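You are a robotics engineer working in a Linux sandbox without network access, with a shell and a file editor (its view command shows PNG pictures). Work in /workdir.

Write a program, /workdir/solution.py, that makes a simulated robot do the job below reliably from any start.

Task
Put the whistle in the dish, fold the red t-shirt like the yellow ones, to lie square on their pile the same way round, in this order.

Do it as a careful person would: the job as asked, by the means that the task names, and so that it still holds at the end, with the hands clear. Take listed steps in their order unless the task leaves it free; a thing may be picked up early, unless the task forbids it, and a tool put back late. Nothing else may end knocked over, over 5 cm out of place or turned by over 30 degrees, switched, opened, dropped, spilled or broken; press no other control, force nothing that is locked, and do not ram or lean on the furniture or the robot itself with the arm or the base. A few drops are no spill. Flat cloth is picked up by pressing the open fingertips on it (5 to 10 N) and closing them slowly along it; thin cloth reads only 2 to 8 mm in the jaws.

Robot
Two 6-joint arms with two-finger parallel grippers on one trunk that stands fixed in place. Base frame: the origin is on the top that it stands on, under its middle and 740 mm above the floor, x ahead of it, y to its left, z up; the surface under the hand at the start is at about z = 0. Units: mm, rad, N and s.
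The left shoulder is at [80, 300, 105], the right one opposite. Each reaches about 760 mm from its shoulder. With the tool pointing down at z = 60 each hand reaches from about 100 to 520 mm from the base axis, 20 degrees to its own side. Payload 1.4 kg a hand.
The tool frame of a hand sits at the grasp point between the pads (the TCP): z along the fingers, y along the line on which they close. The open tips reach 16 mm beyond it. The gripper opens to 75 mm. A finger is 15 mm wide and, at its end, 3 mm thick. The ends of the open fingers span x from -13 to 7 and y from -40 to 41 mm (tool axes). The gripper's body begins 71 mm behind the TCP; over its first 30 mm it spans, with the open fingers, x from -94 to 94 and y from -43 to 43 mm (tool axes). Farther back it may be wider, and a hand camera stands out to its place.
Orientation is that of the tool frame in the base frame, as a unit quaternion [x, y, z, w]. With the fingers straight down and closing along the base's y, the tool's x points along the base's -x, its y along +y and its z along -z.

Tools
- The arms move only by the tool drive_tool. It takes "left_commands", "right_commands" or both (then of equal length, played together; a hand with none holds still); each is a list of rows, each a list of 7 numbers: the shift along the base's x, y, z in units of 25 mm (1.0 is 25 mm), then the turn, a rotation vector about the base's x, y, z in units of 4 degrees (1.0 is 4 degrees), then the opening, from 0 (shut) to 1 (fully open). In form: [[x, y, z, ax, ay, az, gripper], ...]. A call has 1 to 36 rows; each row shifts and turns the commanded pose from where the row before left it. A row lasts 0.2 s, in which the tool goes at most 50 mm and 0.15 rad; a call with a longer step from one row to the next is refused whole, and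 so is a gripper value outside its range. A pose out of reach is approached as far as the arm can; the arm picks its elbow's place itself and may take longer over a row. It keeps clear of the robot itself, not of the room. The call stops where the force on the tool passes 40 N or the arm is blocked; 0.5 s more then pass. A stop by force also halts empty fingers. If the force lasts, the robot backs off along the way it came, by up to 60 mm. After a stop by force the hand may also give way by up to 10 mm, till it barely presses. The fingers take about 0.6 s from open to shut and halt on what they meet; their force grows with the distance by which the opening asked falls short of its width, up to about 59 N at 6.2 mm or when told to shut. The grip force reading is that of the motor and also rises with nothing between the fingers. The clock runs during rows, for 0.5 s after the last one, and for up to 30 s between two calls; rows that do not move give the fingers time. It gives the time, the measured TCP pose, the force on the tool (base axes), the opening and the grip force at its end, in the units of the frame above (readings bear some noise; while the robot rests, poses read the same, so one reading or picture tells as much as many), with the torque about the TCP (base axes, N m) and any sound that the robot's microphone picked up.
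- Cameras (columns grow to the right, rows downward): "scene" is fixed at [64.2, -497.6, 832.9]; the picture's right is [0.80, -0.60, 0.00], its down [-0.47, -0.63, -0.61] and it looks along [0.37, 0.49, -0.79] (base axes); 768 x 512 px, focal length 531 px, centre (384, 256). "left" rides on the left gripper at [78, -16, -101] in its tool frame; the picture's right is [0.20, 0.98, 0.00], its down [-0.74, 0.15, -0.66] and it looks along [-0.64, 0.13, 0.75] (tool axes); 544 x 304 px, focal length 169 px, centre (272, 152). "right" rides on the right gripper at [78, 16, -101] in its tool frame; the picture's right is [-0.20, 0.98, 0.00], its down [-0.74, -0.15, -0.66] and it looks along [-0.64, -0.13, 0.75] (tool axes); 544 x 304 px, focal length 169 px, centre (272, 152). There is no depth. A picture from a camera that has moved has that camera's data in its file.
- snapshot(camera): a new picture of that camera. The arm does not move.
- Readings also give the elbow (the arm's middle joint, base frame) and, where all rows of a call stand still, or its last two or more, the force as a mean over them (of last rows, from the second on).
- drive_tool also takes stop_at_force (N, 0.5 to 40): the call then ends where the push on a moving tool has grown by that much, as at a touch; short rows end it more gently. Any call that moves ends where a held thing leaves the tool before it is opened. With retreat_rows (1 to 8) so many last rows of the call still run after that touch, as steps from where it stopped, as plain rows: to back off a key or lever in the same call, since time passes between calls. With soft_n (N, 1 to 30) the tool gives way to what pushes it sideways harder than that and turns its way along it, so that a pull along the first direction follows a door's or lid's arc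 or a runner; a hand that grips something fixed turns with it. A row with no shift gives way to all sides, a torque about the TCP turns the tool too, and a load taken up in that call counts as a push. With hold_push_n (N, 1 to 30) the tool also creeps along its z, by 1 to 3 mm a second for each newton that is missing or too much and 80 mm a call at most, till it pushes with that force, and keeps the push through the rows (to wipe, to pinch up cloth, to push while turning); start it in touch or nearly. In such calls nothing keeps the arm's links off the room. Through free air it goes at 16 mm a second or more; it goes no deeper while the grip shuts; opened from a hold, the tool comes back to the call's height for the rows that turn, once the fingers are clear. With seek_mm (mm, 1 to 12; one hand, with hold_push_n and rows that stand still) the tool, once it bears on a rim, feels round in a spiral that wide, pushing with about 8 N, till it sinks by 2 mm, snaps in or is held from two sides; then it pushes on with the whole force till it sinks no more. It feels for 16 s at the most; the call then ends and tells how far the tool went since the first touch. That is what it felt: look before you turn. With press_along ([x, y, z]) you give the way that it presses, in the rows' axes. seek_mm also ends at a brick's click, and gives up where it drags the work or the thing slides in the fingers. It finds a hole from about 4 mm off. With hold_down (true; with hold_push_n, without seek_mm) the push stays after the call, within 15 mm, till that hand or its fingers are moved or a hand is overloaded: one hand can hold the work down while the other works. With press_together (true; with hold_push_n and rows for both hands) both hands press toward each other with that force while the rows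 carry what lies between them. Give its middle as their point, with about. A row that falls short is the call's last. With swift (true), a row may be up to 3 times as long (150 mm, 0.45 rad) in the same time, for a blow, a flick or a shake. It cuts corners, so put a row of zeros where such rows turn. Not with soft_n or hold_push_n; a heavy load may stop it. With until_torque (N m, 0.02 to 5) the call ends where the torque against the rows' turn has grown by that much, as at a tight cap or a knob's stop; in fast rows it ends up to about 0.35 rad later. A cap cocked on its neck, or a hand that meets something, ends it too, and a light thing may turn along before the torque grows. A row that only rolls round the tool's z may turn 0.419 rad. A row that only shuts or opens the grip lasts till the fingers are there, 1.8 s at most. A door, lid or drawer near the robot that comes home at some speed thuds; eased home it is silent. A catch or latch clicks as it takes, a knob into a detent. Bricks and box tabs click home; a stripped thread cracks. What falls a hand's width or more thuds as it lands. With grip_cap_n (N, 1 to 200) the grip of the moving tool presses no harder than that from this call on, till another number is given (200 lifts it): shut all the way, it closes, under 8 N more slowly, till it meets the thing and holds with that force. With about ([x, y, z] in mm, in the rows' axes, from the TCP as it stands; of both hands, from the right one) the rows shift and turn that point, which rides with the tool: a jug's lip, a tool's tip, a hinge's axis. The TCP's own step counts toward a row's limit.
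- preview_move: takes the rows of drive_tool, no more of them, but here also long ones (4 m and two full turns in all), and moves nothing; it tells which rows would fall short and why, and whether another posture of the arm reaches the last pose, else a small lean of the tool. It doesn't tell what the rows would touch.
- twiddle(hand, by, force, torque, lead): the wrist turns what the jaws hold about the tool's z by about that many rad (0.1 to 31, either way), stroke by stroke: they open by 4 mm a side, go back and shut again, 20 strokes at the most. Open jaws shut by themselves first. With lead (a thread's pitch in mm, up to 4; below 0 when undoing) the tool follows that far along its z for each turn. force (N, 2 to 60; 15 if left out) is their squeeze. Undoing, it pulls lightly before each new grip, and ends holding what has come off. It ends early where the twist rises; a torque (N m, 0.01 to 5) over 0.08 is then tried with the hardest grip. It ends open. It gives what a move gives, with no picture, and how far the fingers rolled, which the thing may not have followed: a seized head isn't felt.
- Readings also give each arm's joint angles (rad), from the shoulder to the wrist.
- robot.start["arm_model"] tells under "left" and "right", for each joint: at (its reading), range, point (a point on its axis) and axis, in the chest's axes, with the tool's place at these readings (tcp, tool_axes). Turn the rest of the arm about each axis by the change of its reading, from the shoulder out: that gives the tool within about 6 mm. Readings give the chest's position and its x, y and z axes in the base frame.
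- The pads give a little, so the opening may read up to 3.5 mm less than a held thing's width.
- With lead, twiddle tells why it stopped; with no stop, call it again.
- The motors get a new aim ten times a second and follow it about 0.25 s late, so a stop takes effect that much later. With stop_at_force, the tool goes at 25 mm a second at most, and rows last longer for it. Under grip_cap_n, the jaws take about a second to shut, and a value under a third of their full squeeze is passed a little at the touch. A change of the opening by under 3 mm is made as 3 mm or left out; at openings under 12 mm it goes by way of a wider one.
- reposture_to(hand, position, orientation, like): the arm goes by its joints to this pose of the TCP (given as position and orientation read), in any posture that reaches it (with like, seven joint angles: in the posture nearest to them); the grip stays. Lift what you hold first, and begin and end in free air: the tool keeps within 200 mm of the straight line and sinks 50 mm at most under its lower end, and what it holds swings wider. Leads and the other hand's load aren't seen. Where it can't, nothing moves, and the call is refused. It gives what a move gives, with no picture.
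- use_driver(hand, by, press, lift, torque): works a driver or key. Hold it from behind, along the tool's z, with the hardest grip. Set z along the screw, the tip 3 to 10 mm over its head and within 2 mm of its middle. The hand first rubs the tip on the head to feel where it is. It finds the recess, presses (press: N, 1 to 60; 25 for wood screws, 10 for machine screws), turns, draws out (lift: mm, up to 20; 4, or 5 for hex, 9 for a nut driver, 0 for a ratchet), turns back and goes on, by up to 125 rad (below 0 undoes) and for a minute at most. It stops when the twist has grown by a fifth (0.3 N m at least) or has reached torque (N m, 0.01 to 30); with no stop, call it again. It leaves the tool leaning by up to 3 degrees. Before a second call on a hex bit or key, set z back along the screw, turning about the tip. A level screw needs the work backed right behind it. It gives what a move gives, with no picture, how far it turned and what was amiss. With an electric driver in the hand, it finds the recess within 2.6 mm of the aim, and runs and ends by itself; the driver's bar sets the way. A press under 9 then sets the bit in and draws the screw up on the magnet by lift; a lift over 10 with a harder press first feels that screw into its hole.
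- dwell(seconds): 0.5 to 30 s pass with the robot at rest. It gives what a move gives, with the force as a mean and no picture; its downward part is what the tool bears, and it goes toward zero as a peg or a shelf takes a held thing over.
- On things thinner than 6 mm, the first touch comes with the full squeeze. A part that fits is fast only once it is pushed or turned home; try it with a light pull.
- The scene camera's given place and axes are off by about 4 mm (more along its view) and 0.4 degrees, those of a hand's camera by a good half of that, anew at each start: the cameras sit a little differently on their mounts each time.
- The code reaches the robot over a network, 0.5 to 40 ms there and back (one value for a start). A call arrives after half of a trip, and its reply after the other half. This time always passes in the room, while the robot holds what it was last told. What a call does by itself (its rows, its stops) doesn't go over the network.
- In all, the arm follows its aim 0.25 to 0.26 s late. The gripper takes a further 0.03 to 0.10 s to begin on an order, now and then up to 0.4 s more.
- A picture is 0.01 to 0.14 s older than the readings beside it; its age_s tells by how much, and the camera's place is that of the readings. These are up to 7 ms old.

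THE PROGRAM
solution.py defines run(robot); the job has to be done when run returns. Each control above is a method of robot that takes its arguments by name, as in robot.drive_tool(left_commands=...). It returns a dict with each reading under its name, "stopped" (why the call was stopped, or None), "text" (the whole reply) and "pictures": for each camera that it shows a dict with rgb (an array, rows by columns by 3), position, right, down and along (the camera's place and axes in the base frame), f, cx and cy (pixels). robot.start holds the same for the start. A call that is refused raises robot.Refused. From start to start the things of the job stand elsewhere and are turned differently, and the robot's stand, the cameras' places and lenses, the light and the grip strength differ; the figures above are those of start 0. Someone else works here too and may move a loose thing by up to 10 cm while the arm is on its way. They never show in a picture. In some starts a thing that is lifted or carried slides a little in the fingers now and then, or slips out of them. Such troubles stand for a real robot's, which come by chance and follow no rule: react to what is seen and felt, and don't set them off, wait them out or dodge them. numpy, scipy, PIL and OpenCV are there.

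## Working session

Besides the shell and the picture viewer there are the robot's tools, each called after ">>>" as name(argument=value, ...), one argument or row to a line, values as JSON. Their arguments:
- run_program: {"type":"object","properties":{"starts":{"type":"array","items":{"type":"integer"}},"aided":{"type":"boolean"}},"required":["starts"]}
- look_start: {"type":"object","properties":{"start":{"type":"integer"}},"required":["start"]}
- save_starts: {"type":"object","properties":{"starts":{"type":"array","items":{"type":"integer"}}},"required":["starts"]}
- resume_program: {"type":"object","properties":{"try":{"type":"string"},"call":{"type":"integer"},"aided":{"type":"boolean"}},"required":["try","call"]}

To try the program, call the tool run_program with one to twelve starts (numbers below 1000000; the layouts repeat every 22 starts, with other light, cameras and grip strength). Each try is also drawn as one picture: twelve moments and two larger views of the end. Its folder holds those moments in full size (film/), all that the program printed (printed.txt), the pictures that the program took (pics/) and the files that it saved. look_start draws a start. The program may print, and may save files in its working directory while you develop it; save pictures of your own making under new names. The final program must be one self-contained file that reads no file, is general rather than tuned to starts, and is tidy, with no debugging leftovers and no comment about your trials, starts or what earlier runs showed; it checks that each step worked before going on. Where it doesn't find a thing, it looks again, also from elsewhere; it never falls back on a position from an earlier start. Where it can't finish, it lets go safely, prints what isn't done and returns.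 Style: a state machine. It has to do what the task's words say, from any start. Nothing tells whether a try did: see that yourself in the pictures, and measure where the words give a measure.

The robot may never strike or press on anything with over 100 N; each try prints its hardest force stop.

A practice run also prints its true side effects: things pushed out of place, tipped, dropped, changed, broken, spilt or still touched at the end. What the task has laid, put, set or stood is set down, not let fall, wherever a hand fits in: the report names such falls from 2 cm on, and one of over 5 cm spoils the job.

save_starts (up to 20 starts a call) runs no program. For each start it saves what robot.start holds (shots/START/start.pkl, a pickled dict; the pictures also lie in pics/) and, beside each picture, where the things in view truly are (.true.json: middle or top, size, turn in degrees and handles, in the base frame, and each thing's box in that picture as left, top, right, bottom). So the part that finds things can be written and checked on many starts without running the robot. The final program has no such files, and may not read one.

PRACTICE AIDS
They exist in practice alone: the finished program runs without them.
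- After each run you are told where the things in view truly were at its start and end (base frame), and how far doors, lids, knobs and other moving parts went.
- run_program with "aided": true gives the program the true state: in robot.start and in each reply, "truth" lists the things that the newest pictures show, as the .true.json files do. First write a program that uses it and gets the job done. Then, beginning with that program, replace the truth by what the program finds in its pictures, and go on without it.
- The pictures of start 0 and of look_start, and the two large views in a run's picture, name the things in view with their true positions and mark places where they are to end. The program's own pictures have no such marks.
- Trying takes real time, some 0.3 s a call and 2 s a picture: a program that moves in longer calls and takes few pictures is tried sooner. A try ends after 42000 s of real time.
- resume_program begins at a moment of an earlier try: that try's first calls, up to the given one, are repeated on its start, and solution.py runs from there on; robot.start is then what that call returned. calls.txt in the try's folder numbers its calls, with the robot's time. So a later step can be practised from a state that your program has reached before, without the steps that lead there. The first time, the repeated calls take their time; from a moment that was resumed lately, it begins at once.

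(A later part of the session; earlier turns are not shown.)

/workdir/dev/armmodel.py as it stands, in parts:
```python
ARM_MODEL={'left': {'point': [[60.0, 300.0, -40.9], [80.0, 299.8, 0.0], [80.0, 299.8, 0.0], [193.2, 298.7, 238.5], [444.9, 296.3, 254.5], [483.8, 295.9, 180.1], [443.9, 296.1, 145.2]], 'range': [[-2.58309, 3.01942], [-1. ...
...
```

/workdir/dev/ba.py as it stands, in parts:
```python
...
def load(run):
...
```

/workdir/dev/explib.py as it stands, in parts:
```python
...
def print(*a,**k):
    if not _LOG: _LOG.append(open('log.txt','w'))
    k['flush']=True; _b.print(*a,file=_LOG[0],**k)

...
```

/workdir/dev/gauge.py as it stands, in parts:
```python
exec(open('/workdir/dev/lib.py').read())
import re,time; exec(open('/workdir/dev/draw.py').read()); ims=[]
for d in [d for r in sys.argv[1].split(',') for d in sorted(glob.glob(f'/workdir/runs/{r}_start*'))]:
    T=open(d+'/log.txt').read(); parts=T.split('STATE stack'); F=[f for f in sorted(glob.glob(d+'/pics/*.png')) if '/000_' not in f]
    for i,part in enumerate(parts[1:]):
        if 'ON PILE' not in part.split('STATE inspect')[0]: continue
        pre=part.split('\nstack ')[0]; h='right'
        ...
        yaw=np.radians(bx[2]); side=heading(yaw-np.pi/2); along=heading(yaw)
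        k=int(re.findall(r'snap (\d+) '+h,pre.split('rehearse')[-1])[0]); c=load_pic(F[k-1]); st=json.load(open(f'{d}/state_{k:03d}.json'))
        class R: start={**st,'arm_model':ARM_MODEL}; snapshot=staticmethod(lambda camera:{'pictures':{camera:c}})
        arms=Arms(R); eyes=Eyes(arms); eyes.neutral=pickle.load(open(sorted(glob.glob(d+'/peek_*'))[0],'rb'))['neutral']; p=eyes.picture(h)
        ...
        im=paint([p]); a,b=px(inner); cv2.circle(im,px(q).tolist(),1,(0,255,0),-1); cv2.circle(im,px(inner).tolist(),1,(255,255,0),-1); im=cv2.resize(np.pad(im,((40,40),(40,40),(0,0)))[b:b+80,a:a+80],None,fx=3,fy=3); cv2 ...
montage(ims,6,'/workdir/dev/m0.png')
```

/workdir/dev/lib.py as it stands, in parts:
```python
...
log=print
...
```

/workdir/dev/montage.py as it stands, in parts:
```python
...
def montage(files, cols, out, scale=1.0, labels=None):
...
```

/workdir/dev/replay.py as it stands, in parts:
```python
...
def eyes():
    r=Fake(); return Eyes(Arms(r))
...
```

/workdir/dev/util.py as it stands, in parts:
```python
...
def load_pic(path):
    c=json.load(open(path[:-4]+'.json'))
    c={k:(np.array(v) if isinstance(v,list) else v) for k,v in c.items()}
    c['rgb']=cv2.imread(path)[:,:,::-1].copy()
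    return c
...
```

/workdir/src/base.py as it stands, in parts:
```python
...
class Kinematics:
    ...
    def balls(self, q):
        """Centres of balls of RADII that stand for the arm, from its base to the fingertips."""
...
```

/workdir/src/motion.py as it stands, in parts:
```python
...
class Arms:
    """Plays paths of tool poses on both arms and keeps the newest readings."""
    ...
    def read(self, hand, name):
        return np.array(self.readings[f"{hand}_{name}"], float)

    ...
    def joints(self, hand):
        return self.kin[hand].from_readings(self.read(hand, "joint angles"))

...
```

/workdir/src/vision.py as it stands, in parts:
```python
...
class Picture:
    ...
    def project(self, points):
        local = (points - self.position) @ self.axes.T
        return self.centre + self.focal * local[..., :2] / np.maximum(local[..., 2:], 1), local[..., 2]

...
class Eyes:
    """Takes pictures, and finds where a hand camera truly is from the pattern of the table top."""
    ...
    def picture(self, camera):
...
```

```bash
cd /workdir; sed -n 340,670p src/job.py
```

```text
        """Where the hands begin to draw the hanging shirt in, and where they come down.
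        The first fold is laid as far ahead as can be, which leaves both hands room for the next ones."""
        tops = self.lay_tops(lay, length, self.front + 44)
        far = min(self.plan.within_reach(h, p)[0] for h, p in tops.items())
        near = 60 + np.sqrt(max(120 ** 2 - (tops["right"][1] + 300) ** 2, (88 if lay.flap else 68) ** 2))
        if lay.flap:
            near = max(near, min(far - lay.drop - 80, 200))
        ends = pair(vec(near - 0.25 * lay.flap, tops["left"][1], 14 + 0.3 * lay.flap), vec(near, tops["right"][1], 14))
        return self.lay_tops(lay, length, min(far, near + lay.drop + 84)), ends

    def plan_grasps(self, spots, *later):
        self.plan.errors.update({h: self.eyes.error(h, s.point) for h, s in spots.items()})
        return self.plan.grasps({h: s._replace(point=self.reading(h, s.point)) for h, s in spots.items()}, *later)

    def plan_lift(self, lay):
        span = lay.spots["left"].point - lay.spots["right"].point
        swing = wrap(np.pi / 2 - bearing(span))
        slack = max(lay.length - norm(span), 0) / 2
        tops = {h: self.lay_tops(lay, lay.length, 422)[h] + vec(0, sign * slack, 15) for h, sign in pair(-1, 1).items()}
        grasps, cost = self.plan_grasps(lay.spots, tops, swing)
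        stops = self.plan.track({h: g.pose for h, g in grasps.items()}, [
            self.stop({h: at_height(lay.spots[h].point * (1 - s) + tops[h] * s, 14 + (tops[h][2] - 14) * rise) for h in HANDS},
                      {h: grasps[h].azimuth + swing * s for h in HANDS})
            for s, rise in ((0.02, 0.1), (0.15, 0.35), (0.35, 0.6), (0.55, 0.8), (0.8, 0.95), (1, 1))])
        return grasps, stops, {h: grasps[h].azimuth + swing for h in HANDS}, cost + self.plan.risk(stops)

    def can_lay(self, lay):
        if any(spot.point[0] > self.front - 20 or self.pile.holds(spot.point, 50) for spot in lay.spots.values()):
            return False
        try:
            cost = self.plan_lift(lay)[-1]
        except Stuck:
            cost = np.inf
        log("option", lay.name, [s.point.round()[:2] for s in lay.spots.values()], round(cost, 2))
        return cost < 3.5

    def grasp(self, grasps, height=60, gauges=()):
        """Hover, make sure that the shirt still lies there, correct the aim by the hands' cameras, and take it.
        A hand's gauge tells from its view how far its spot is off. Returns how far each hand's aim was corrected."""
        aimed, offsets = {h: self.eyes.error(h, at_height(g.pose.position, 0)) for h, g in grasps.items()}, {}
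        for hand, picture in self.hover_and_look({h: g.pose for h, g in grasps.items()}, height).items():
            grasp = grasps[hand]
            view, distance = View([picture], self.cloth.level), norm(TABLE.points - grasp.pose.tip - aimed[hand])
            near = view.seen & (distance < 130) & (np.abs(self.cloth.depth) > 22)
            wrong = near & (view.red != self.cloth.mask) & ~TABLE.grown(self.cloth.print, 15)
            if wrong.sum() > 0.25 * near.sum() > 50 and not self.failures:
                raise Stuck("the shirt has moved")
            at_edge = norm(grasp.follow) > 5
            misses = at_edge * MISSES * ((1, 0, 0) if picture.trust == 1 else 0.35) @ turn(-grasp.bearing * UP)
            miss = gauges[hand](view) if hand in gauges else self.cloth.shift_in(view, TABLE.points[distance < 55], 0, misses)
            error, twist = picture.misreading
            log("  aim", hand, (aimed[hand] - error).round(), np.degrees(twist).round(), "miss", miss.round(), picture.trust)
            grasps[hand] = self.plan.corrected(hand, grasp, (aimed[hand] - error) * vec(1, 1, 0) + miss, -twist)
            offsets[hand] = miss
        self.arms.take(grasps)
        return offsets

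    def lift(self, stops, pace):
        if self.plan.risk([{**self.arms.aim, **stop} for stop in stops]) > 3.5:
            raise Stuck("the arms have no room")
        self.arms.play(self.arms.path(stops[0], pace=(30, 0.14), by_joints=True), slack=80)
        self.arms.settle(stops[0])
        self.arms.move(*stops[1:], pace=pace, by_joints=True)
        self.arms.check_hold(stops[0])

    def span(self):
        left, right = (self.arms.pose(h).tip for h in HANDS)
        return norm(left + self.eyes.error("left", left) - right - self.eyes.error("right", right))

    def stretch(self, length):
        """Part the hands until the cloth is taut or this long. Returns how far apart they can be."""
        arms = self.arms
        while (before := self.span()) < length - 8:
            step = min((length - before) / 2, 13)
            arms.move({h: arms.aim[h]._replace(position=arms.aim[h].position + sign * step * Y)
                       for h, sign in pair(1, -1).items()})
            pull = (arms.read("right", "force") - arms.read("left", "force"))[1] / 2
            if pull > 8 or self.span() - before < 2 or (pull > 2.4 and self.span() - before < 1.5 * step):
                return self.span() - 8
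        return min(self.span(), length)

    def lay(self):
        """Hang the shirt from two points and draw it toward the robot while it comes down."""
        arms, lay = self.arms, self.choice
        grasps, stops, azimuths, _ = self.plan_lift(lay)
        self.grasp(grasps)
        self.lift(stops, (70, 0.25))
        length = lay.length if lay.flap else self.stretch(lay.length)
        tops, ends = self.lay_line(lay, length)
        log("lay", length, ends, tops)
        bends = pair(0.8 if lay.flap else 1, 1)
        stops = [self.stop({h: p + (tops[h] - p) * vec(s ** bends[h], s, s) for h, p in ends.items()}, azimuths)
                 for s in (1, 0.75, 0.5, 0.25, 0)]
        if lay.flap:
            stops += [self.stop({**ends, "left": ends["left"] + lay.flap * vec(ahead, 0, up)}, azimuths, {"left": 0.8 * ahead * Y})
                      for ahead, up in ((0.4, 0.12), (0.8, -0.05), (1, -0.3))]
        stops = self.plan.track(arms.aim, stops)
        rows = arms.path(stops[0], pace=(48, 0.2), by_joints=True)
        rows += rows[-1:] * 4
        arms.play(rows + arms.through(stops[1:], rows[-1], pace=(55, 0.22), by_joints=True))
        arms.check_hold(HANDS)
        arms.release(HANDS, brushes={"left": X} if lay.flap else {})
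        return self.did(lay.name)

    def drag_spots(self):
        """Where one hand may take the shirt, the best first: a loose end, else anywhere inside its outline."""
        cloth = self.cloth
        beside = self.table() & ~self.pile.holds(TABLE.points, 55) & ~self.dish.holds(TABLE.points, 35)
        if self.failures < 2:
            if not self.history:
                tip = cloth.extreme(Y)
            else:
                tip = cloth.ends()[0] if self.history[-1] == "drag" else cloth.extreme(X)
            if TABLE.sample(beside, tip[None]):
                yield self.spot(tip, play=1.0)
        for area, z, angle in ((beside, 0, 2.0 * len(self.history)),
                               (self.pile.holds(TABLE.points, -30), PILE_TOP, self.pile.yaw + np.pi)):
            depth = np.minimum(cloth.depth, self.front - 35 - TABLE.points[..., 0]) * area
            inner = TABLE.points[depth > np.clip(depth.max() - 5, 15, 28)]
            for k in range(4 if len(inner) else 0):
                way = heading(angle + 2.0 * (self.failures + k))
                yield Spot.pinch(at_height(inner[(inner @ way).argmax()], z))

    def plan_drag(self):
        top = vec(335, self.left_limit() - 90, 555)
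        end = top - vec(5, 520, 531)
        for spot in self.drag_spots():
            up = [at_height(spot.point * (1 - s) + top * s, z + spot.point[2] * (1 - s))
                  for s, z in ((0, 65), (0.1, 205), (0.4, 390), (1, top[2]))]
            try:
                grasps, cost = self.plan_grasps({"right": spot}, {"right": top})
                if cost < 3.5:
                    return grasps, self.plan.track({"right": grasps["right"].pose}, [
                        self.stop({"right": p}, {"right": grasps["right"].azimuth})
                        for p in up + [top + (end - top) * s for s in (0.25, 0.5, 0.75, 1)]])
            except Stuck:
                continue
        raise Stuck("the shirt is out of reach")

    def drag_out(self):
        """Lift the shirt by one point and lay it out in a line, so that a far corner comes to its end."""
        grasps, stops = self.plan_drag()
        if self.cloth.level > PILE_TOP:
            self.arms.travel(pair(self.arms.parked("left", 1), self.arms.parked("right")))
        self.grasp(grasps, 100)
        self.lift(stops[:4], (90, 0.28))
        self.arms.move(*stops[4:], pace=(65, 0.25), by_joints=True)
        self.arms.check_hold(["right"])
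        self.arms.release(["right"], 0.45)
        return self.did("drag")

    # ---- Folding

    def first_fold(self):
        """A point of the folded edge, the direction across the shirt, and how far in the collar's middle and the hem's corner lie."""
        fit = self.fit
        near = [self.cloth.extreme(-fit.rotation[:, 0], fit.place(vec(-FOLD_U, y, 0)), 60) for y in (-340, -50)]
        across = np.cross(unit(near[1] - near[0]), UP)
        return near[0], across, *((fit.place(np.array([(0, -412, 0), (150, 0, 0)])) - near[0]) @ across)

    def half_folded(self):
        if self.fit.shape is not SIDEWAYS or self.cloth.face_up:
            return False
        collar, hem = self.first_fold()[2:]
        log("first fold: collar", collar, "hem", hem, self.cloth.area)
        return self.fit.score > 0.62 and abs(collar - FOLD_U) < 22 and abs(hem - 146 - FOLD_U) < 32

    def squared(self, length, tolerance, widest):
        """Whether the shirt is a tidy rectangle of this length and of the pile's width."""
        box = self.cloth.box(np.pi / 2)
        log("squared", box, self.cloth.excess(box), self.cloth.cover(box))
        return (abs(2 * box.half[0] - length) < tolerance and 150 < 2 * box.half[1] < widest
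                and self.cloth.excess(box).max() < 24 and self.cloth.cover(box) > 0.9)

    def dragged(self, drag, points):
        """How far points of the shirt's trailing end have truly come in a drag by about so much. It turns as it strays aside."""
        view, way = View([self.eyes.picture("scene")], 6), unit(drag)
        tail = (self.cloth.depth > -45) & ((TABLE.points - self.cloth.extreme(-way)) @ way < 70)
        moved = self.cloth.shift_in(view, TABLE.points[tail] + drag, drag, MISSES)
        log("dragged", drag, moved - drag)
        middle, angle = sum(points.values()) / 2, 0.03 + 0.003 * (moved - drag) @ np.cross(way, UP)
        return {h: moved + angle * np.cross(UP, p - middle) for h, p in points.items()}

    def turn_over(self, spots, goals, drag=0 * X):
        """Carry two spots of an edge in an arc to their goals, like the page of a book; drag the shirt first."""
        onward = unit(sum(goals[h] - s.point for h, s in spots.items()) * vec(1, 1, 0))
        spans = {h: (goals[h] - s.point) @ onward for h, s in spots.items()}

        def stop(grasps, angle, shifts):
            share = np.interp(angle, (0.6, 2.6), (0, 1))
            return self.stop({h: goals[h] + shifts[h] - span * onward * (1 + np.cos(angle)) / 2
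                              + min(0.45 * span, 150) * np.sin(angle) * UP for h, span in spans.items()},
                             {h: g.azimuth + share * flip_roll(g.bearing, onward) for h, g in grasps.items()},
                             dict.fromkeys(HANDS, 0.85 * share * np.cross(UP, onward)))

        def route(grasps, moved=pair(drag, drag)):
            pull, steps = drag + 16 * unit(drag), int(np.ceil(norm(drag) / 45))
            pulls = [min(k / steps, 1) * pull for k in range(steps + 2)] if steps else [drag]
            places = [(0.6, pair(shift, shift)) for shift in pulls]
            places += [(0.6 + (np.pi - 0.6) * s, {h: pull + (moved[h] - pull) * s for h in HANDS}) for s in np.linspace(0, 1, 9)[1:]]
            return self.plan.track({h: g.pose for h, g in grasps.items()}, [stop(grasps, *place) for place in places])

        later = ({h: p + drag for h, p in goals.items()}, 0.0, onward)
        self.rehearse(route(self.plan_grasps(spots, *later)[0])[-1])
        grasps, cost = self.plan_grasps(spots, *later)
        self.grasp(grasps)
        stops = route(grasps)
        log("turn", [s.point.round() for s in spots.values()], goals, drag, cost, self.plan.risk(stops))
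        poses([{h: g.pose for h, g in grasps.items()}] + stops)
        self.lift(stops[:-8] if drag.any() else stops, (35, 0.2))
        if drag.any():
            stops = route(grasps, self.dragged(drag, goals))
            peek(self)
            self.arms.move(*stops[-8:], pace=(35, 0.2), by_joints=True)
            self.arms.check_hold(HANDS)
        self.arms.arrive(stops[-1])
        peek(self)
        self.arms.release(HANDS, brushes=dict.fromkeys(HANDS, onward))

    def fold_second_side(self):
        """Turn the far side over, a little farther at the hem than at the sleeve, which keeps it shut later on."""
        edge, across, collar, hem = self.first_fold()
        spots = pair(self.hem_corner(), self.spot(self.cloth.nearest_edge(self.fit.place(vec(236, -291, 0))),
                                                  self.fit.rotation @ heading(np.pi + 0.3), 23, play=0.3, tilt=0.15))
        pleats = np.clip(collar + 214 - (spots["right"].point - edge) @ across, 0, 20)
        widths = pair(np.clip(hem - 76, 146, 158), np.clip(2 * collar - 6, 161, 167) - pleats / 2)
        log("second: d", [(s.point - edge) @ across for s in spots.values()], "collar", collar, "hem", hem)
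        left, right = (s.point + (widths[h] - (s.point - edge) @ across) * across for h, s in spots.items())
        self.turn_over(spots, {h: mirrored(s.point, left, np.cross(unit(left - right), UP)) + 15 * UP for h, s in spots.items()})
        return self.did("second side")

    def fold_in_half(self):
        """Draw the strip by its hem to where both hands have room, and lay the hem on the shoulders."""
        box = self.cloth.box(np.pi / 2)
        along, sides = heading(box.yaw), pair(heading(box.yaw - np.pi / 2), heading(box.yaw + np.pi / 2))
        depth = 26 + 3 * self.failures
        spots = {h: Spot(self.cloth.inside_corner(along, side, depth, 22), box.yaw + np.pi + 0.14, 0.3, depth + 21.0,
                         (0.17, 0.08, 0), -0.25 * side * (h == "right")) for h, side in sides.items()}
        half = norm(spots["left"].point - spots["right"].point) / 2 + 3
        middle = box.centre - (box.half[0] - depth - 18) * along + 4 * sides["left"] + 20 * UP
        goals = {h: middle + half * side for h, side in sides.items()}
        distance = max(min(self.fold_limit(), 20) - box.centre[1], 0)
        ahead = np.clip(290 - box.centre[0] - distance * along[0], 0, 0.14 * distance)
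        self.turn_over(spots, goals, distance * along + ahead * X)
        return self.did("half")

    def stack_route(self, box, grasps, points):
        """Stops for the hands that hold the folded shirt at these points: nine up and over to the pile, the rest down on it."""
        pile, along, out = self.pile, heading(box.yaw), heading(self.pile.yaw)
        start, collar = sum(points.values()) / 2, box.local(self.cloth.collar(box))
        offsets = {h: 1.03 * (p - start) for h, p in points.items()}
        hang, swing = box.local(start)[0] - collar[0], wrap(pile.yaw + np.pi - box.yaw)
        edge = pile.centre - FOLDED_HALF[0] * out + 0.3 * collar[1] * np.cross(UP, out) + pile.top * UP

        def frame(swung, flipped):
            return turn(swing * swung * UP) @ turn(np.pi * flipped * np.cross(along, UP))

        def upright(z):
            """The place at this height over the pile that is nearest to its rear edge and within the left hand's reach."""
            place = edge - 12 * np.cross(UP, out) + z * UP
            tip = self.reading("left", place + frame(1, 0.5) @ offsets["left"])
            return place + out * ((self.plan.within_reach("left", tip - 8 * out, 3) - tip) @ out - 4)

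        def stop(centre, swung, flipped):
            ridges = {h: heading(g.bearing + np.pi / 2) for h, g in grasps.items()}
            return (self.stop({h: centre + frame(swung, flipped) @ offset for h, offset in offsets.items()},
                              {h: g.azimuth + swing * swung + flip_roll(g.bearing, -along) * flipped for h, g in grasps.items()},
                              dict.fromkeys(HANDS, 1.4 * np.cross(UP, out) * max(flipped - 0.5, 0)), 3),
                    {h: (ridges[h] @ g.pose.axes, frame(swung, flipped) @ ridges[h]) for h, g in grasps.items()})

        top, over, touch = start - 0.6 * hang * along + (hang + 90) * UP, upright(hang + 52), upright(hang - 2)
        end = edge + (100 + hang / 2) * out + 23 * UP
        places = [(start + (top - start) * vec(s * s, s * s, s), 0, s / 2) for s in (0.2, 0.45, 0.7, 1)]
        places += [(top + (over - top) * s, min(1.25 * s, 1), 0.5) for s in (0.2, 0.4, 0.6, 0.8, 1)]
        places += [(touch + (end - touch) * vec(s, s, s ** 1.25), 1, 0.5 + s / 2) for s in np.linspace(0, 1, 7)]
        log("route", list(points.values()), hang, pile, end)
        return self.plan.track({h: g.pose for h, g in grasps.items()}, *zip(*(stop(*place) for place in places)))

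    def stack(self):
        """Lift the folded shirt by its fold, set its collar on that of the pile and lay it down from there."""
        arms, box, depth = self.arms, self.cloth.box(np.pi / 2), 32 + 4 * self.failures
        pile = self.pile = self.search(find_pile, self.table(), keep(self, self.look_at_pile()))
        along, side, out, inward = heading(box.yaw), heading(box.yaw - np.pi / 2), heading(pile.yaw), box.yaw + np.pi + 0.17
        points = {h: self.cloth.rim(box.centre + aside * side, along) + depth * heading(inward) for h, aside in pair(60, -60).items()}
        spots = {h: Spot(points[h], inward, 0.15, depth + 22.0, (0.28, 0.2), lean * side) for h, lean in pair(-0.25, 0.45).items()}
        later = ({h: pile.centre + 75 * out + aside * np.cross(UP, out) for h, aside in pair(60, -60).items()},
                 wrap(pile.yaw + np.pi - box.yaw), -along)
        self.rehearse(self.stack_route(box, self.plan_grasps(spots, *later)[0], points)[-1])
        grasps, cost = self.plan_grasps(spots, *later)
        gauges = {"right": lambda view: np.clip(Cloth(view).inside_corner(along, -side, depth + 3, 40) - points["right"], -25, 25)}
        points = {h: points[h] + offset for h, offset in self.grasp(grasps, 60, gauges).items()}
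        if min(map(arms.width, HANDS)) < 4.2 and self.failures < 2:
            raise Stuck("a hand does not hold all layers")
        stops = self.stack_route(box, grasps, points)
        log("stack", cost, self.plan.risk(stops))
        poses([{h: g.pose for h, g in grasps.items()}] + stops)
        self.lift(stops[:9], (35, 0.2))
        arms.arrive(stops[8])
        peek(self)
        arms.play(arms.through(stops[9:], pace=(28, 0.2), by_joints=True), slack=80)
        arms.check_hold(HANDS)
        arms.arrive(stops[-1])
        peek(self)
        arms.release(HANDS, 0.42, pair(out, out + 0.45 * UP))
        self.did("stack")
        return "check_pile"

    def check_pile(self):
        """A shirt that does not lie neatly on the pile is taken off and folded anew."""
        pictures = self.look_at_pile() + [self.eyes.picture("scene")]
        pictures[-1].trust = 0.05
        keep(self, pictures)
        self.cloth = Cloth(View(pictures, PILE_TOP + 10, 40))
        flaw = max(self.cloth.flaws(self.pile).values())
        log("ON PILE", self.cloth.box(self.pile.yaw), self.pile, flaw, self.cloth.flaws(self.pile))
        dump(self, pictures, PILE_TOP + 10, 40)
        if flaw >= min(FIRST_DEMAND + 0.04 * (self.history.count("stack") - 1), 1) and self.spent() < 0.72:
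            return "inspect"
        self.shirt_done = flaw < 1
        return "find_whistle" if self.shirt_done else "done"


def run(robot):
    Job(Traced(robot)).run()
```

```bash
cd /workdir; cat src/shirt.py; cat dev/lib.py dev/draw.py
```

```text
class Cloth:
    """The red shirt as it lies on the table."""

    def __init__(self, view, least_area=8000):
        parts = blobs(TABLE.closed(TABLE.opened(view.red, 3), 5))
        if not parts or parts[0].sum() * TABLE.cell ** 2 < least_area:
            raise Stuck("the red shirt is not in sight")
        near = TABLE.grown(parts[0], 30)
        red = np.any([part for part in parts if (part & near).any()], axis=0)
        white = (view.whiteness > 0.2) & TABLE.closed(red, 75)
        self.mask = ndimage.binary_fill_holes(TABLE.closed(red | white, 5))
        self.print = TABLE.opened(self.mask & ~red & (view.light > np.median(view.light[red]) + 0.45), 3)
        self.level, self.red, self.light = view.level, red, np.float32(view.light)
        self.points = TABLE.points[self.mask]
        self.centre = self.points.mean(axis=0)
        self.area = len(self.points) * TABLE.cell ** 2
        self.face_up = self.print.sum() * TABLE.cell ** 2 > 250
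        self.depth = cv2.GaussianBlur(TABLE.depth(self.mask), (0, 0), 1.5)
        slope = -np.stack(np.gradient(self.depth), axis=-1)
        self.normals = slope / (norm(slope)[..., None] + 1e-6)
        rim = TABLE.grown(self.mask, 8) & ~self.mask
        self.hidden = (rim & ~view.seen).sum() / rim.sum()

    def extreme(self, outward, near=None, radius=50):
        """The cloth's farthest point in a direction, or the farthest one near a given point."""
        points = self.points
        if near is not None:
            distances = norm(points - near)
            points = points[distances < max(radius, distances.min() + 15)]
        reach = points @ outward
        return points[reach > reach.max() - 3].mean(axis=0)

    def shift_in(self, view, points, guess, misses):
        """How far the outline has shifted at these points of a newer view: the guess, plus the miss that fits best."""
        points = points[TABLE.sample(view.seen, points) > 0]
        wrong = TABLE.sample(self.mask, points - guess - misses[:, None]) != TABLE.sample(view.red, points)
        return guess + misses[(wrong.sum(axis=1) * TABLE.cell ** 2 + 15 * norm(misses)).argmin()]

    def nearest_edge(self, point):
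        rim = TABLE.points[np.abs(self.depth) < TABLE.cell]
        return rim[norm(rim - point).argmin()]

    def inward(self, point):
        return unit(self.points[norm(self.points - point) < 60].mean(axis=0) - point)

    def inside_corner(self, end, side, from_end, from_side):
        """The point so far inside the cloth from the edges that face these two directions."""
        reach = self.points @ end
        across = (self.points @ side)[np.abs(reach - reach.max() + 45) < 10].max() - from_side
        return self.rim(across * side, end) - from_end * end

    def rim(self, point, way):
        """Where a line through the point leaves the cloth for good."""
        aside = norm(np.cross(self.points - point, way))
        return point + way * ((self.points[aside < aside.min() + 6] - point) @ way).max()

    def collar(self, box):
        """The point midway between the collar's tips, at the rear end of the folded shirt's rectangle."""
        tips = [self.extreme(-heading(box.yaw), box.centre + turn(box.yaw * UP) @ vec(-box.half[0], side, 0), 40)
                for side in (-56, 56)]
        middle = box.local(sum(tips) / 2)
        return box.centre + turn(box.yaw * UP) @ vec(middle[0], np.clip(middle[1], -10, 10), 0)

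    def ends(self):
        """The two points that lie farthest apart, the left one first."""
        ways = heading(np.radians(np.arange(0, 180, 5)))
        way = ways[np.ptp(self.points @ ways.T, axis=0).argmax()]
        return self.extreme(way), self.extreme(-way)

    def box(self, yaw):
        """The rectangle that the cloth's straight edges follow, with its yaw nearest to the given one."""
        def edges(k):
            local = self.points @ turn(yaw * UP)
            places = np.percentile(local[:, 1 - k], range(10, 91, 8), method="nearest")
            lanes = [local[np.abs(local[:, 1 - k] - at) < 4, k] for at in places]
            return places, np.array([(lane.min() - 0.5, lane.max() + 0.5) for lane in lanes])

        yaw += wrap(TABLE.rectangle(TABLE.opened(self.mask, 25)).yaw - yaw, np.pi / 2)
        places, sides = edges(1)
        yaw += np.clip(np.polyfit(places, sides.mean(axis=1), 1)[0], -0.2, 0.2)
        low, high = np.transpose([np.median(edges(k)[1], axis=0) for k in (0, 1)])
        return Block(turn(yaw * UP) @ at_height(low + high, 0) / 2, yaw, (high - low) / 2, 0.0)

    def excess(self, box):
        """How far the cloth sticks out of a rectangle, along it and across it."""
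        return np.abs(box.local(self.points)[:, :2]).max(axis=0) - box.half

    def cover(self, box):
        """The share of a rectangle that the cloth covers."""
        return self.mask[box.holds(TABLE.points)].mean()

    def neckline(self, box):
        """The lowest point of the collar's double seam, in the axes of the folded shirt's rectangle."""
        seams = np.minimum(cv2.morphologyEx(self.light, cv2.MORPH_BLACKHAT, TABLE.disc(6)), 0.2)
        seams *= (self.depth > 6) & ~TABLE.grown(self.print, 10)
        places = Grid((10 - box.half[0], -50), (70 - box.half[0], 51), 2.5).points.reshape(-1, 1, 3)
        arcs = (places - 40 * X + radius * heading(np.linspace(-1.1, 1.1, 21)) for radius in (40, 52, 55, 58))
        inner, *outer = (TABLE.sample(seams, box.centre + arc @ turn(-box.yaw * UP), 1).mean(axis=1) for arc in arcs)
        return places[(inner + np.max(outer, axis=0)).argmax(), 0]

    def creases(self, box):
        """How much the shading varies over the folded shirt's plain parts, apart from its rim and collar."""
        marks = TABLE.grown(~self.red & (self.depth > 12), 10) | (norm(box.local(TABLE.points) + box.half[0] * X) < 72)
        plain = (self.depth > 20) & ~marks
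        return detail(self.light, plain)[plain].std() if plain.any() else np.inf

    def flaws(self, pile):
        """The flaws of the shirt as it lies folded on the pile, each as a share of what is allowed."""
        if not self.face_up:
            return {"print": np.inf}
        box = self.box(pile.yaw)
        on_pile, size = pile.local(self.points)[:, :2], np.ptp(box.local(self.points)[:, :2], axis=0)
        return {"edges": np.abs(np.array([on_pile.max(axis=0), -on_pile.min(axis=0)]) - FOLDED_HALF).max() / 24,
                "size": max(*np.abs(size - 2 * FOLDED_HALF), *2 * (FOLDED_HALF - box.half)) / 24,
                "outline": (self.excess(box) / (18, 15)).max(),
                "turn": abs(box.yaw - pile.yaw) / 0.14,
                "squareness": (1 - self.area / size.prod()) / 0.22,
                "creases": self.creases(box) / 0.075,
                "print": np.abs(box.local(TABLE.points[self.print]).mean(axis=0) - 42 * X).max() / 30,
                "collar": abs(self.neckline(box)[1]) / 24}


def trace(corners, step):
    """Evenly spaced points round a counter-clockwise polygon, and the outward normals there."""
    points, normals = [], []
    for a, b in zip(corners, np.roll(corners, -1, axis=0)):
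        count = max(round(norm(b - a) / step), 1)
        points += [a + (b - a) * (k + 0.5) / count for k in range(count)]
        normals += [np.cross(unit(b - a), UP)] * count
    return np.array(points), np.array(normals)


class Shape:
    """The outline of the shirt when it has been laid out in a certain way (x ahead, y to the left).

    The edge nearer than x = loose is the one that the hands let go of, and may lie anyhow."""

    def __init__(self, name, corners, loose, give):
        self.name, self.loose, self.give = name, loose, give
        self.corners = np.array(corners, float) @ np.eye(2, 3)
        outline, normals = trace(self.corners, 12)
        firm = outline[:, 0] > loose
        self.outline, self.normals = outline[firm], normals[firm]
        self.middle = outline.mean(axis=0)
        self.knots = self.middle + np.array([(x, y, 0) for x in range(-180, 181, 120) for y in range(-240, 241, 120)])

    def basis(self, points):
        """The ways in which the shape can be bent, stretched and shifted."""
        bumps = np.exp(-(norm(points[..., None, :] - self.knots) / 130) ** 2)
        return np.concatenate([self.give * bumps, 0.006 * self.give * (points - self.middle)[..., :2],
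                               30 + 0 * points[..., :1]], axis=-1)


SLANT = ((0, 0), (185, 150), (200, 120), (285, 130), (275, 275), (245, 350), (180, 425), (110, 455), (0, 490))
BY_SLEEVES = Shape("by sleeves", ((-15, -235), (15, -240), (75, -205), (85, -158), (335, -150), (335, 150), (85, 158),
                                  (75, 205), (15, 240), (-15, 235)), 0, 8)
HEM_RIGHT = Shape("hem right", SLANT, 5, 14)
HEM_LEFT = Shape("hem left", [(x, -y) for x, y in SLANT[::-1]], 5, 14)
SIDEWAYS = Shape("sideways", ((-115, -395), (-56, -427), (0, -412), (56, -427), (128, -388), (248, -310), (198, -232),
                              (155, -245), (150, 0), (-115, 0)), -70, 8)
SHAPES = (BY_SLEEVES, HEM_RIGHT, HEM_LEFT, SIDEWAYS)


class Fit:
    """A shape, placed and bent so as to follow the cloth's outline."""

    def __init__(self, cloth, shape):
        self.cloth, self.shape = cloth, shape
        _, self.middle, angle = max((self.placing(a) for a in np.radians(np.arange(-30, 31, 5))), key=lambda p: p[0])
        self.rotation = turn(angle * UP)
        basis = shape.basis(shape.outline)
        self.bend = np.zeros((basis.shape[1], 2))
        for spread in (30, 30, 22, 22, 16, 16, 12, 12):
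            depth, normals, agree = self.compare()
            weights = agree / (1 + (depth / np.where(depth > 0, 2 * spread, spread)) ** 2) ** 2 / 8 ** 2
            rows = (basis[:, :, None] * normals[:, None, :]).reshape(len(basis), -1)
            wanted = depth + rows @ self.bend.ravel()
            self.bend = np.linalg.solve((rows.T * weights) @ rows + np.eye(rows.shape[1]),
                                        (rows.T * weights) @ wanted).reshape(-1, 2)
        depth, _, agree = self.compare()
        self.matched = agree * np.exp(-(depth / 9) ** 2)
        region = self.region(self.place(trace(shape.corners, 10)[0]))
        near = ((TABLE.points - self.middle) @ self.rotation + shape.middle)[..., 0] < shape.loose + 20
        self.odd = ((region != cloth.mask) * np.where(near, 0.3, 1)).sum() / region.sum()
        self.score = self.matched.mean() - 2 * self.odd - 0.005 * (self.bend ** 2).sum()

    def placing(self, angle):
        """Where the stiff shape fits best at this angle: how well, the place of its middle, the angle."""
        cloth, shape, cell, half = self.cloth, self.shape, 4 * TABLE.cell, 32
        edge = np.exp(-(cloth.depth / 22) ** 2)[..., None] * cloth.normals
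        image = cv2.blur(np.float32(np.dstack([edge, cloth.mask])), (4, 4))[::4, ::4]
        rotation = turn(angle * UP)

        def cells(points):
            return np.int32(((points - shape.middle) @ rotation.T)[:, :2] / cell + half + 0.5)

        layers = np.zeros((3, 2 * half + 1, 2 * half + 1), np.float32)
        layers[(slice(2), *cells(shape.outline).T)] = (shape.normals @ rotation.T)[:, :2].T
        cv2.fillPoly(layers[2], [cells(shape.corners)[:, ::-1]], 0.2)
        image = np.pad(image, ((half, half), (half, half), (0, 0)))
        _, score, _, at = cv2.minMaxLoc(cv2.matchTemplate(image, np.dstack(layers), cv2.TM_CCORR))
        return score, TABLE.low + cell * vec(at[1], at[0], 0), angle

    def place(self, points):
        """Where points of the shape lie on the table."""
        return (self.middle + (points - self.shape.middle) @ self.rotation.T
                + self.shape.basis(points) @ self.bend @ np.eye(2, 3))

    def region(self, points):
        cells = np.int32((points - TABLE.low)[:, 1::-1] / TABLE.cell + 0.5)
        return cv2.fillPoly(np.zeros(self.cloth.mask.shape, np.uint8), [cells], 1) > 0

    def compare(self):
        """For the shape's outline: how deep in the cloth, the cloth's normal, and how well they agree."""
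        points = self.place(self.shape.outline)
        normals = np.stack([TABLE.sample(self.cloth.normals[..., k], points, 1) for k in (0, 1)], axis=-1)
        cosine = (normals * (self.shape.normals @ self.rotation.T)[:, :2]).sum(axis=-1)
        return TABLE.sample(self.cloth.depth, points, 1), normals, np.clip((cosine - 0.6) / 0.25, 0, 1)
import sys; sys.path.insert(0,'/workdir/dev')
from util import *
log=print
for _f in ('src/base.py','src/plan.py','src/motion.py','src/vision.py','src/things.py','src/shirt.py','dev/armmodel.py'):
    if os.path.exists('/workdir/'+_f): exec(open('/workdir/'+_f).read())
KIN={h:Kinematics(h,ARM_MODEL[h]) for h in HANDS}
def disp(im): return np.ascontiguousarray(im[::-1,::-1])
def px(p): return np.int32(np.round(np.stack([TABLE.points.shape[1]-1-(p[...,1]-TABLE.low[1])/TABLE.cell,TABLE.points.shape[0]-1-(p[...,0]-TABLE.low[0])/TABLE.cell],-1)))
def paint(pics,z=6):
    C,Q=(np.array(a) for a in zip(*(p.flatten(TABLE,z) for p in pics))); W=Q[...,None]**3
    c=(C*W).sum(0)/(W.sum(0)+1e-12); im=np.clip(np.exp(c)*125-8,0,255)*(Q.max(0)>0)[...,None]
    return disp(np.uint8(im)[...,::-1])
def draw_fit(im,F):
    for p,m in zip(px(F.place(F.OUTLINE)),F.matched): cv2.circle(im,p.tolist(),1,(0,255,0) if m>.5 else (255,128,0),-1)
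    return im
def crop(im,y0=-660,y1=180): 
    return im[24:240,int((500-y1)/2.5):int((500-y0)/2.5)]
```

```bash
cd /workdir; cat > dev/blank.py <<'E'
exec(open('/workdir/dev/lib.py').read())
import re,time; exec(open('/workdir/dev/draw.py').read()); ims=[]
for d in [d for r in sys.argv[1].split(',') for d in sorted(glob.glob(f'/workdir/runs/{r}_start*'))]:
    T=open(d+'/log.txt').read(); parts=T.split('STATE stack'); F=[f for f in sorted(glob.glob(d+'/pics/*.png')) if '/000_' not in f]
    for i,part in enumerate(parts[1:]):
        if 'ON PILE' not in part.split('STATE inspect')[0]: continue
        pre=part.split('\nstack ')[0]; h='right'
        k=int(re.findall(r'snap (\d+) '+h,pre.split('rehearse')[-1])[0]); c=load_pic(F[k-1]); st=json.load(open(f'{d}/state_{k:03d}.json'))
        class R: start={**st,'arm_model':ARM_MODEL}; snapshot=staticmethod(lambda camera:{'pictures':{camera:c}})
        arms=Arms(R); eyes=Eyes(arms); eyes.neutral=pickle.load(open(sorted(glob.glob(d+'/peek_*'))[0],'rb'))['neutral']; p=eyes.picture(h)
        im=np.uint8(p.rgb[...,::-1]).copy(); im[p.clear==0]=im[p.clear==0]//2+np.uint8([100,50,0]); cv2.putText(im,d[-3:],(3,14),0,.5,(0,255,255),1); ims.append(im)
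        b=arms.kin['left'].balls(arms.joints('left')); pix,dep=p.project(b)
        if len(ims)<3: print(np.c_[pix,dep,eyes.ARM_RADII].round())
montage(ims[:9],3,'/workdir/dev/m0.png')
E
python3 dev/blank.py 060; cat src/base.py
```

```text
[[ 4.7273e+04 -2.5700e+02 -4.8000e+01  4.5000e+01]
 [ 4.6959e+04  5.5500e+03 -4.2000e+01  4.5000e+01]
 [ 4.5029e+04  1.1546e+04 -1.7000e+01  5.0000e+01]
 [ 2.3190e+03  9.8300e+02  2.0000e+01  4.5000e+01]
 [ 9.3800e+02  5.3900e+02  5.8000e+01  4.2000e+01]
 [ 6.4600e+02  4.4500e+02  9.5000e+01  4.2000e+01]
 [ 5.1700e+02  4.0400e+02  1.3200e+02  4.4000e+01]
 [ 4.4400e+02  3.8000e+02  1.7000e+02  5.2000e+01]
 [ 3.9700e+02  3.6800e+02  2.0900e+02  5.4000e+01]
 [ 3.5800e+02  3.2000e+02  2.5400e+02  3.9000e+01]
 [ 3.3300e+02  2.8200e+02  2.9600e+02  3.8000e+01]
 [ 3.1100e+02  2.5100e+02  3.4500e+02  4.5000e+01]
 [ 2.9600e+02  2.3000e+02  3.8800e+02  4.6000e+01]
 [ 2.8300e+02  1.9700e+02  4.3200e+02  3.8000e+01]
 [ 2.8300e+02  1.8600e+02  4.3100e+02  3.8000e+01]
 [ 2.9900e+02  2.0200e+02  3.7400e+02  4.0000e+01]
 [ 2.9400e+02  1.8700e+02  3.5800e+02  3.8000e+01]
 [ 2.8600e+02  1.7100e+02  3.5400e+02  3.8000e+01]
 [ 2.7600e+02  1.6000e+02  3.6900e+02  3.8000e+01]
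 [ 2.9500e+02  1.5400e+02  3.5900e+02  3.8000e+01]
 [ 2.7400e+02  1.7500e+02  3.1700e+02  3.8000e+01]
 [ 2.9600e+02  1.6900e+02  3.0800e+02  3.8000e+01]
 [ 2.8100e+02  2.3500e+02  2.4000e+02  3.8000e+01]
 [ 2.8700e+02  2.1700e+02  2.7600e+02  3.8000e+01]
 [ 2.9100e+02  2.0500e+02  3.0700e+02  3.8000e+01]
 [ 2.7900e+02  1.5500e+02  3.0600e+02  3.8000e+01]
 [ 2.7100e+02  1.4200e+02  2.7200e+02  3.8000e+01]]
[[ 2.4754e+04 -2.9422e+04 -8.7000e+01  4.5000e+01]
 [ 2.6366e+04 -2.3991e+04 -9.7000e+01  4.5000e+01]
 [ 2.8090e+04 -1.6736e+04 -9.0000e+01  5.0000e+01]
 [ 2.9606e+04 -8.9360e+03 -6.5000e+01  4.5000e+01]
 [ 3.1122e+04 -1.1360e+03 -4.1000e+01  4.2000e+01]
 [ 3.2609e+04  6.5170e+03 -1.7000e+01  4.2000e+01]
 [ 4.5890e+03  1.9580e+03  8.0000e+00  4.4000e+01]
 [ 1.3650e+03  8.3100e+02  3.2000e+01  5.2000e+01]
 [ 9.2000e+02  6.8500e+02  5.7000e+01  5.4000e+01]
 [ 6.0400e+02  4.4300e+02  1.0900e+02  3.9000e+01]
 [ 4.8700e+02  3.4500e+02  1.6300e+02  3.8000e+01]
 [ 4.2300e+02  2.9200e+02  2.2400e+02  4.5000e+01]
 [ 3.9000e+02  2.6600e+02  2.7800e+02  4.6000e+01]
 [ 3.5700e+02  2.2300e+02  3.4600e+02  3.8000e+01]
 [ 3.5100e+02  2.0900e+02  3.5500e+02  3.8000e+01]
 [ 3.7500e+02  2.2200e+02  2.8600e+02  4.0000e+01]
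 [ 3.5800e+02  2.0400e+02  2.8800e+02  3.8000e+01]
 [ 3.3900e+02  1.8900e+02  3.0100e+02  3.8000e+01]
 [ 3.2200e+02  1.8200e+02  3.2700e+02  3.8000e+01]
 [ 3.4000e+02  1.6700e+02  3.1500e+02  3.8000e+01]
 [ 3.2500e+02  1.9500e+02  2.7200e+02  3.8000e+01]
 [ 3.4600e+02  1.7700e+02  2.5900e+02  3.8000e+01]
 [ 3.6300e+02  2.6000e+02  1.7100e+02  3.8000e+01]
 [ 3.6300e+02  2.3700e+02  2.0600e+02  3.8000e+01]
 [ 3.6200e+02  2.2300e+02  2.3600e+02  3.8000e+01]
 [ 3.2000e+02  1.7100e+02  2.7400e+02  3.8000e+01]
 [ 3.0200e+02  1.5700e+02  2.5400e+02  3.8000e+01]]
import contextlib
import time
from collections import namedtuple

import cv2
import numpy as np
from scipy import ndimage, optimize
from scipy.spatial.transform import Rotation

HANDS = ("left", "right")
X, Y, UP = np.eye(3)
OPEN_MM, TIP_MM = 75.0, 16.0


def vec(*values):
    return np.array(values, float)


def at_height(point, z):
    return vec(point[0], point[1], z)


def norm(v):
    return np.linalg.norm(v, axis=-1)


def unit(v):
    return np.asarray(v, float) / max(norm(v), 1e-9)


def heading(angle):
    return np.stack([np.cos(angle), np.sin(angle), np.zeros_like(angle, float)], axis=-1)


def bearing(v):
    return np.arctan2(v[..., 1], v[..., 0])


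def wrap(angle, period=2 * np.pi):
    return (angle + period / 2) % period - period / 2


def other(hand):
    return "left" if hand == "right" else "right"


def turn(rotvec):
    return Rotation.from_rotvec(rotvec).as_matrix()


def turn_between(r0, r1):
    return Rotation.from_matrix(r1 @ r0.T).as_rotvec()


def tool_frame(azimuth, lean=0.0):
    """Fingers down, leaning toward the azimuth and closing across it."""
    angles = np.stack(np.broadcast_arrays(azimuth, np.pi - lean), axis=-1)
    return Rotation.from_euler("ZY", angles).as_matrix()


def gap(centres, radii, other_centres, other_radii):
    """Least distance between two sets of balls; leading axes are kept."""
    distances = norm(centres[..., :, None, :] - other_centres[..., None, :, :])
    return (distances - radii[:, None] - other_radii).min(axis=(-1, -2))


class Kinematics:
    """One arm: yaw, three parallel pitch joints, wrist swing and tool roll. Takes stacks of poses."""

    UPPER, FORE, WRIST, BEND = 264.0, 252.2, 74.0, 0.2402
    SHOULDER = (20.0, 105.0)
    TOOL = vec(44.0, 0.0, 166.3)
    # Balls that stand for the arm: on its base (height), on its links (link, along it, outward) and on the hand (tool frame).
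    BASE_BALLS = {30: 45, 65: 45}
    LINK_BALLS = {(0, 0, 0): 50, (0, 53, 0): 45, (0, 106, 0): 42, (0, 158, 0): 42, (0, 211, 0): 44, (0, 264, 0): 52,
                  (1, 35, 45): 54, (1, 88, 41): 39, (1, 140, 26): 37, (1, 200, 12): 45, (1, 253, 0): 46,
                  (2, 52, 63): 34, (2, 80, 69): 33, (2, 71, 0): 40}
    HAND_BALLS = {(-44, 0, -128): 33, (-54, 5, -92): 38, (-76, 22, -70): 23, (-76, -22, -70): 23, (-18, 22, -70): 23,
                  (-18, -22, -70): 23, (84, 18, -107): 20, (45, 11, -115): 14, (12, 6, -122): 14,
                  (-25, 0, -38): 28, (-3, 0, 0): 15}
    RADII = vec(*BASE_BALLS.values(), *LINK_BALLS.values(), *HAND_BALLS.values())

    def __init__(self, hand, model):
        self.sign = -1.0 if hand == "left" else 1.0
        self.base = at_height(model["point"][0], 0.0)
        limits = np.delete(np.array(model["range"]), 2, axis=0)
        limits[0] = np.sort(self.sign * limits[0])
        limits[2, 0] = self.BEND + 0.4
        limits[4] -= np.pi / 2
        self.low, self.high = limits.T

    def from_readings(self, angles):
        q = np.delete(np.array(angles, float), 2)
        q[4] -= np.pi / 2
        q[[0, 4, 5]] *= self.sign
        return q

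    def links(self, q):
        """Shoulder, elbow, wrist, swing joint and TCP, and the tool's axes."""
        yaw, lift, elbow, wrist, swing, roll = np.moveaxis(q, -1, 0)
        out = heading(yaw)
        points = [self.base + self.SHOULDER[0] * out + self.SHOULDER[1] * UP]
        pitches = (lift, lift + elbow - self.BEND, lift + elbow + wrist)
        for length, pitch in zip((self.UPPER, self.FORE, self.WRIST), pitches):
            points.append(points[-1] + length * (np.sin(pitch)[..., None] * out + np.cos(pitch)[..., None] * UP))
        axes = (turn(yaw[..., None] * UP)
                @ Rotation.from_euler("YXZ", np.stack([pitches[2], swing, roll], axis=-1)).as_matrix())
        return points + [points[-1] + axes @ self.TOOL], axes

    def forward(self, q):
        points, axes = self.links(q)
        return points[-1], axes

    def inverse(self, position, axes):
        """Joint angles for a pose, and their least margin to the limits (< 0: out of reach)."""
        swing = position - axes @ self.TOOL - self.base
        yaw = bearing(swing)
        out = np.einsum("...i,...ij->...j", heading(yaw), axes)
        side = np.einsum("...i,...ij->...j", heading(yaw + np.pi / 2), axes)
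        pitch = wrap(np.arctan2(out[..., 2], axes[..., 2, 2]) - 0.75 * np.pi) + 0.75 * np.pi
        r = norm(swing[..., :2]) - self.SHOULDER[0] - self.WRIST * np.sin(pitch)
        z = swing[..., 2] - self.SHOULDER[1] - self.WRIST * np.cos(pitch)
        cosine = (r * r + z * z - self.UPPER ** 2 - self.FORE ** 2) / (2 * self.UPPER * self.FORE)
        elbow = np.arccos(np.clip(cosine, -1, 1))
        lift = np.arctan2(r, z) - np.arctan2(self.FORE * np.sin(elbow), self.UPPER + self.FORE * np.cos(elbow))
        q = np.stack([yaw, lift, elbow + self.BEND, pitch - lift - elbow - self.BEND,
                      -np.arcsin(np.clip(side[..., 2], -1, 1)), np.arctan2(side[..., 0], side[..., 1])], axis=-1)
        margin = np.minimum(q - self.low, self.high - q).min(axis=-1) - np.maximum(cosine - 1, 0)
        return q, np.minimum(margin, norm(swing[..., :2]) / 300)

    def azimuth(self, position):
        return bearing(position - self.base)

    def balls(self, q):
        """Centres of balls of RADII that stand for the arm, from its base to the fingertips."""
        points, axes = self.links(q)
        ways = [(b - a) / norm(b - a)[..., None] for a, b in zip(points, points[1:4])]
        backs = [np.cross(way, heading(q[..., 0] + np.pi / 2)) for way in ways]
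        return np.stack([0 * points[0] + self.base + z * UP for z in self.BASE_BALLS]
                        + [points[k] + along * ways[k] + out * backs[k] for k, along, out in self.LINK_BALLS]
                        + [points[-1] + axes @ vec(x, self.sign * y, z) for x, y, z in self.HAND_BALLS], axis=-2)
```

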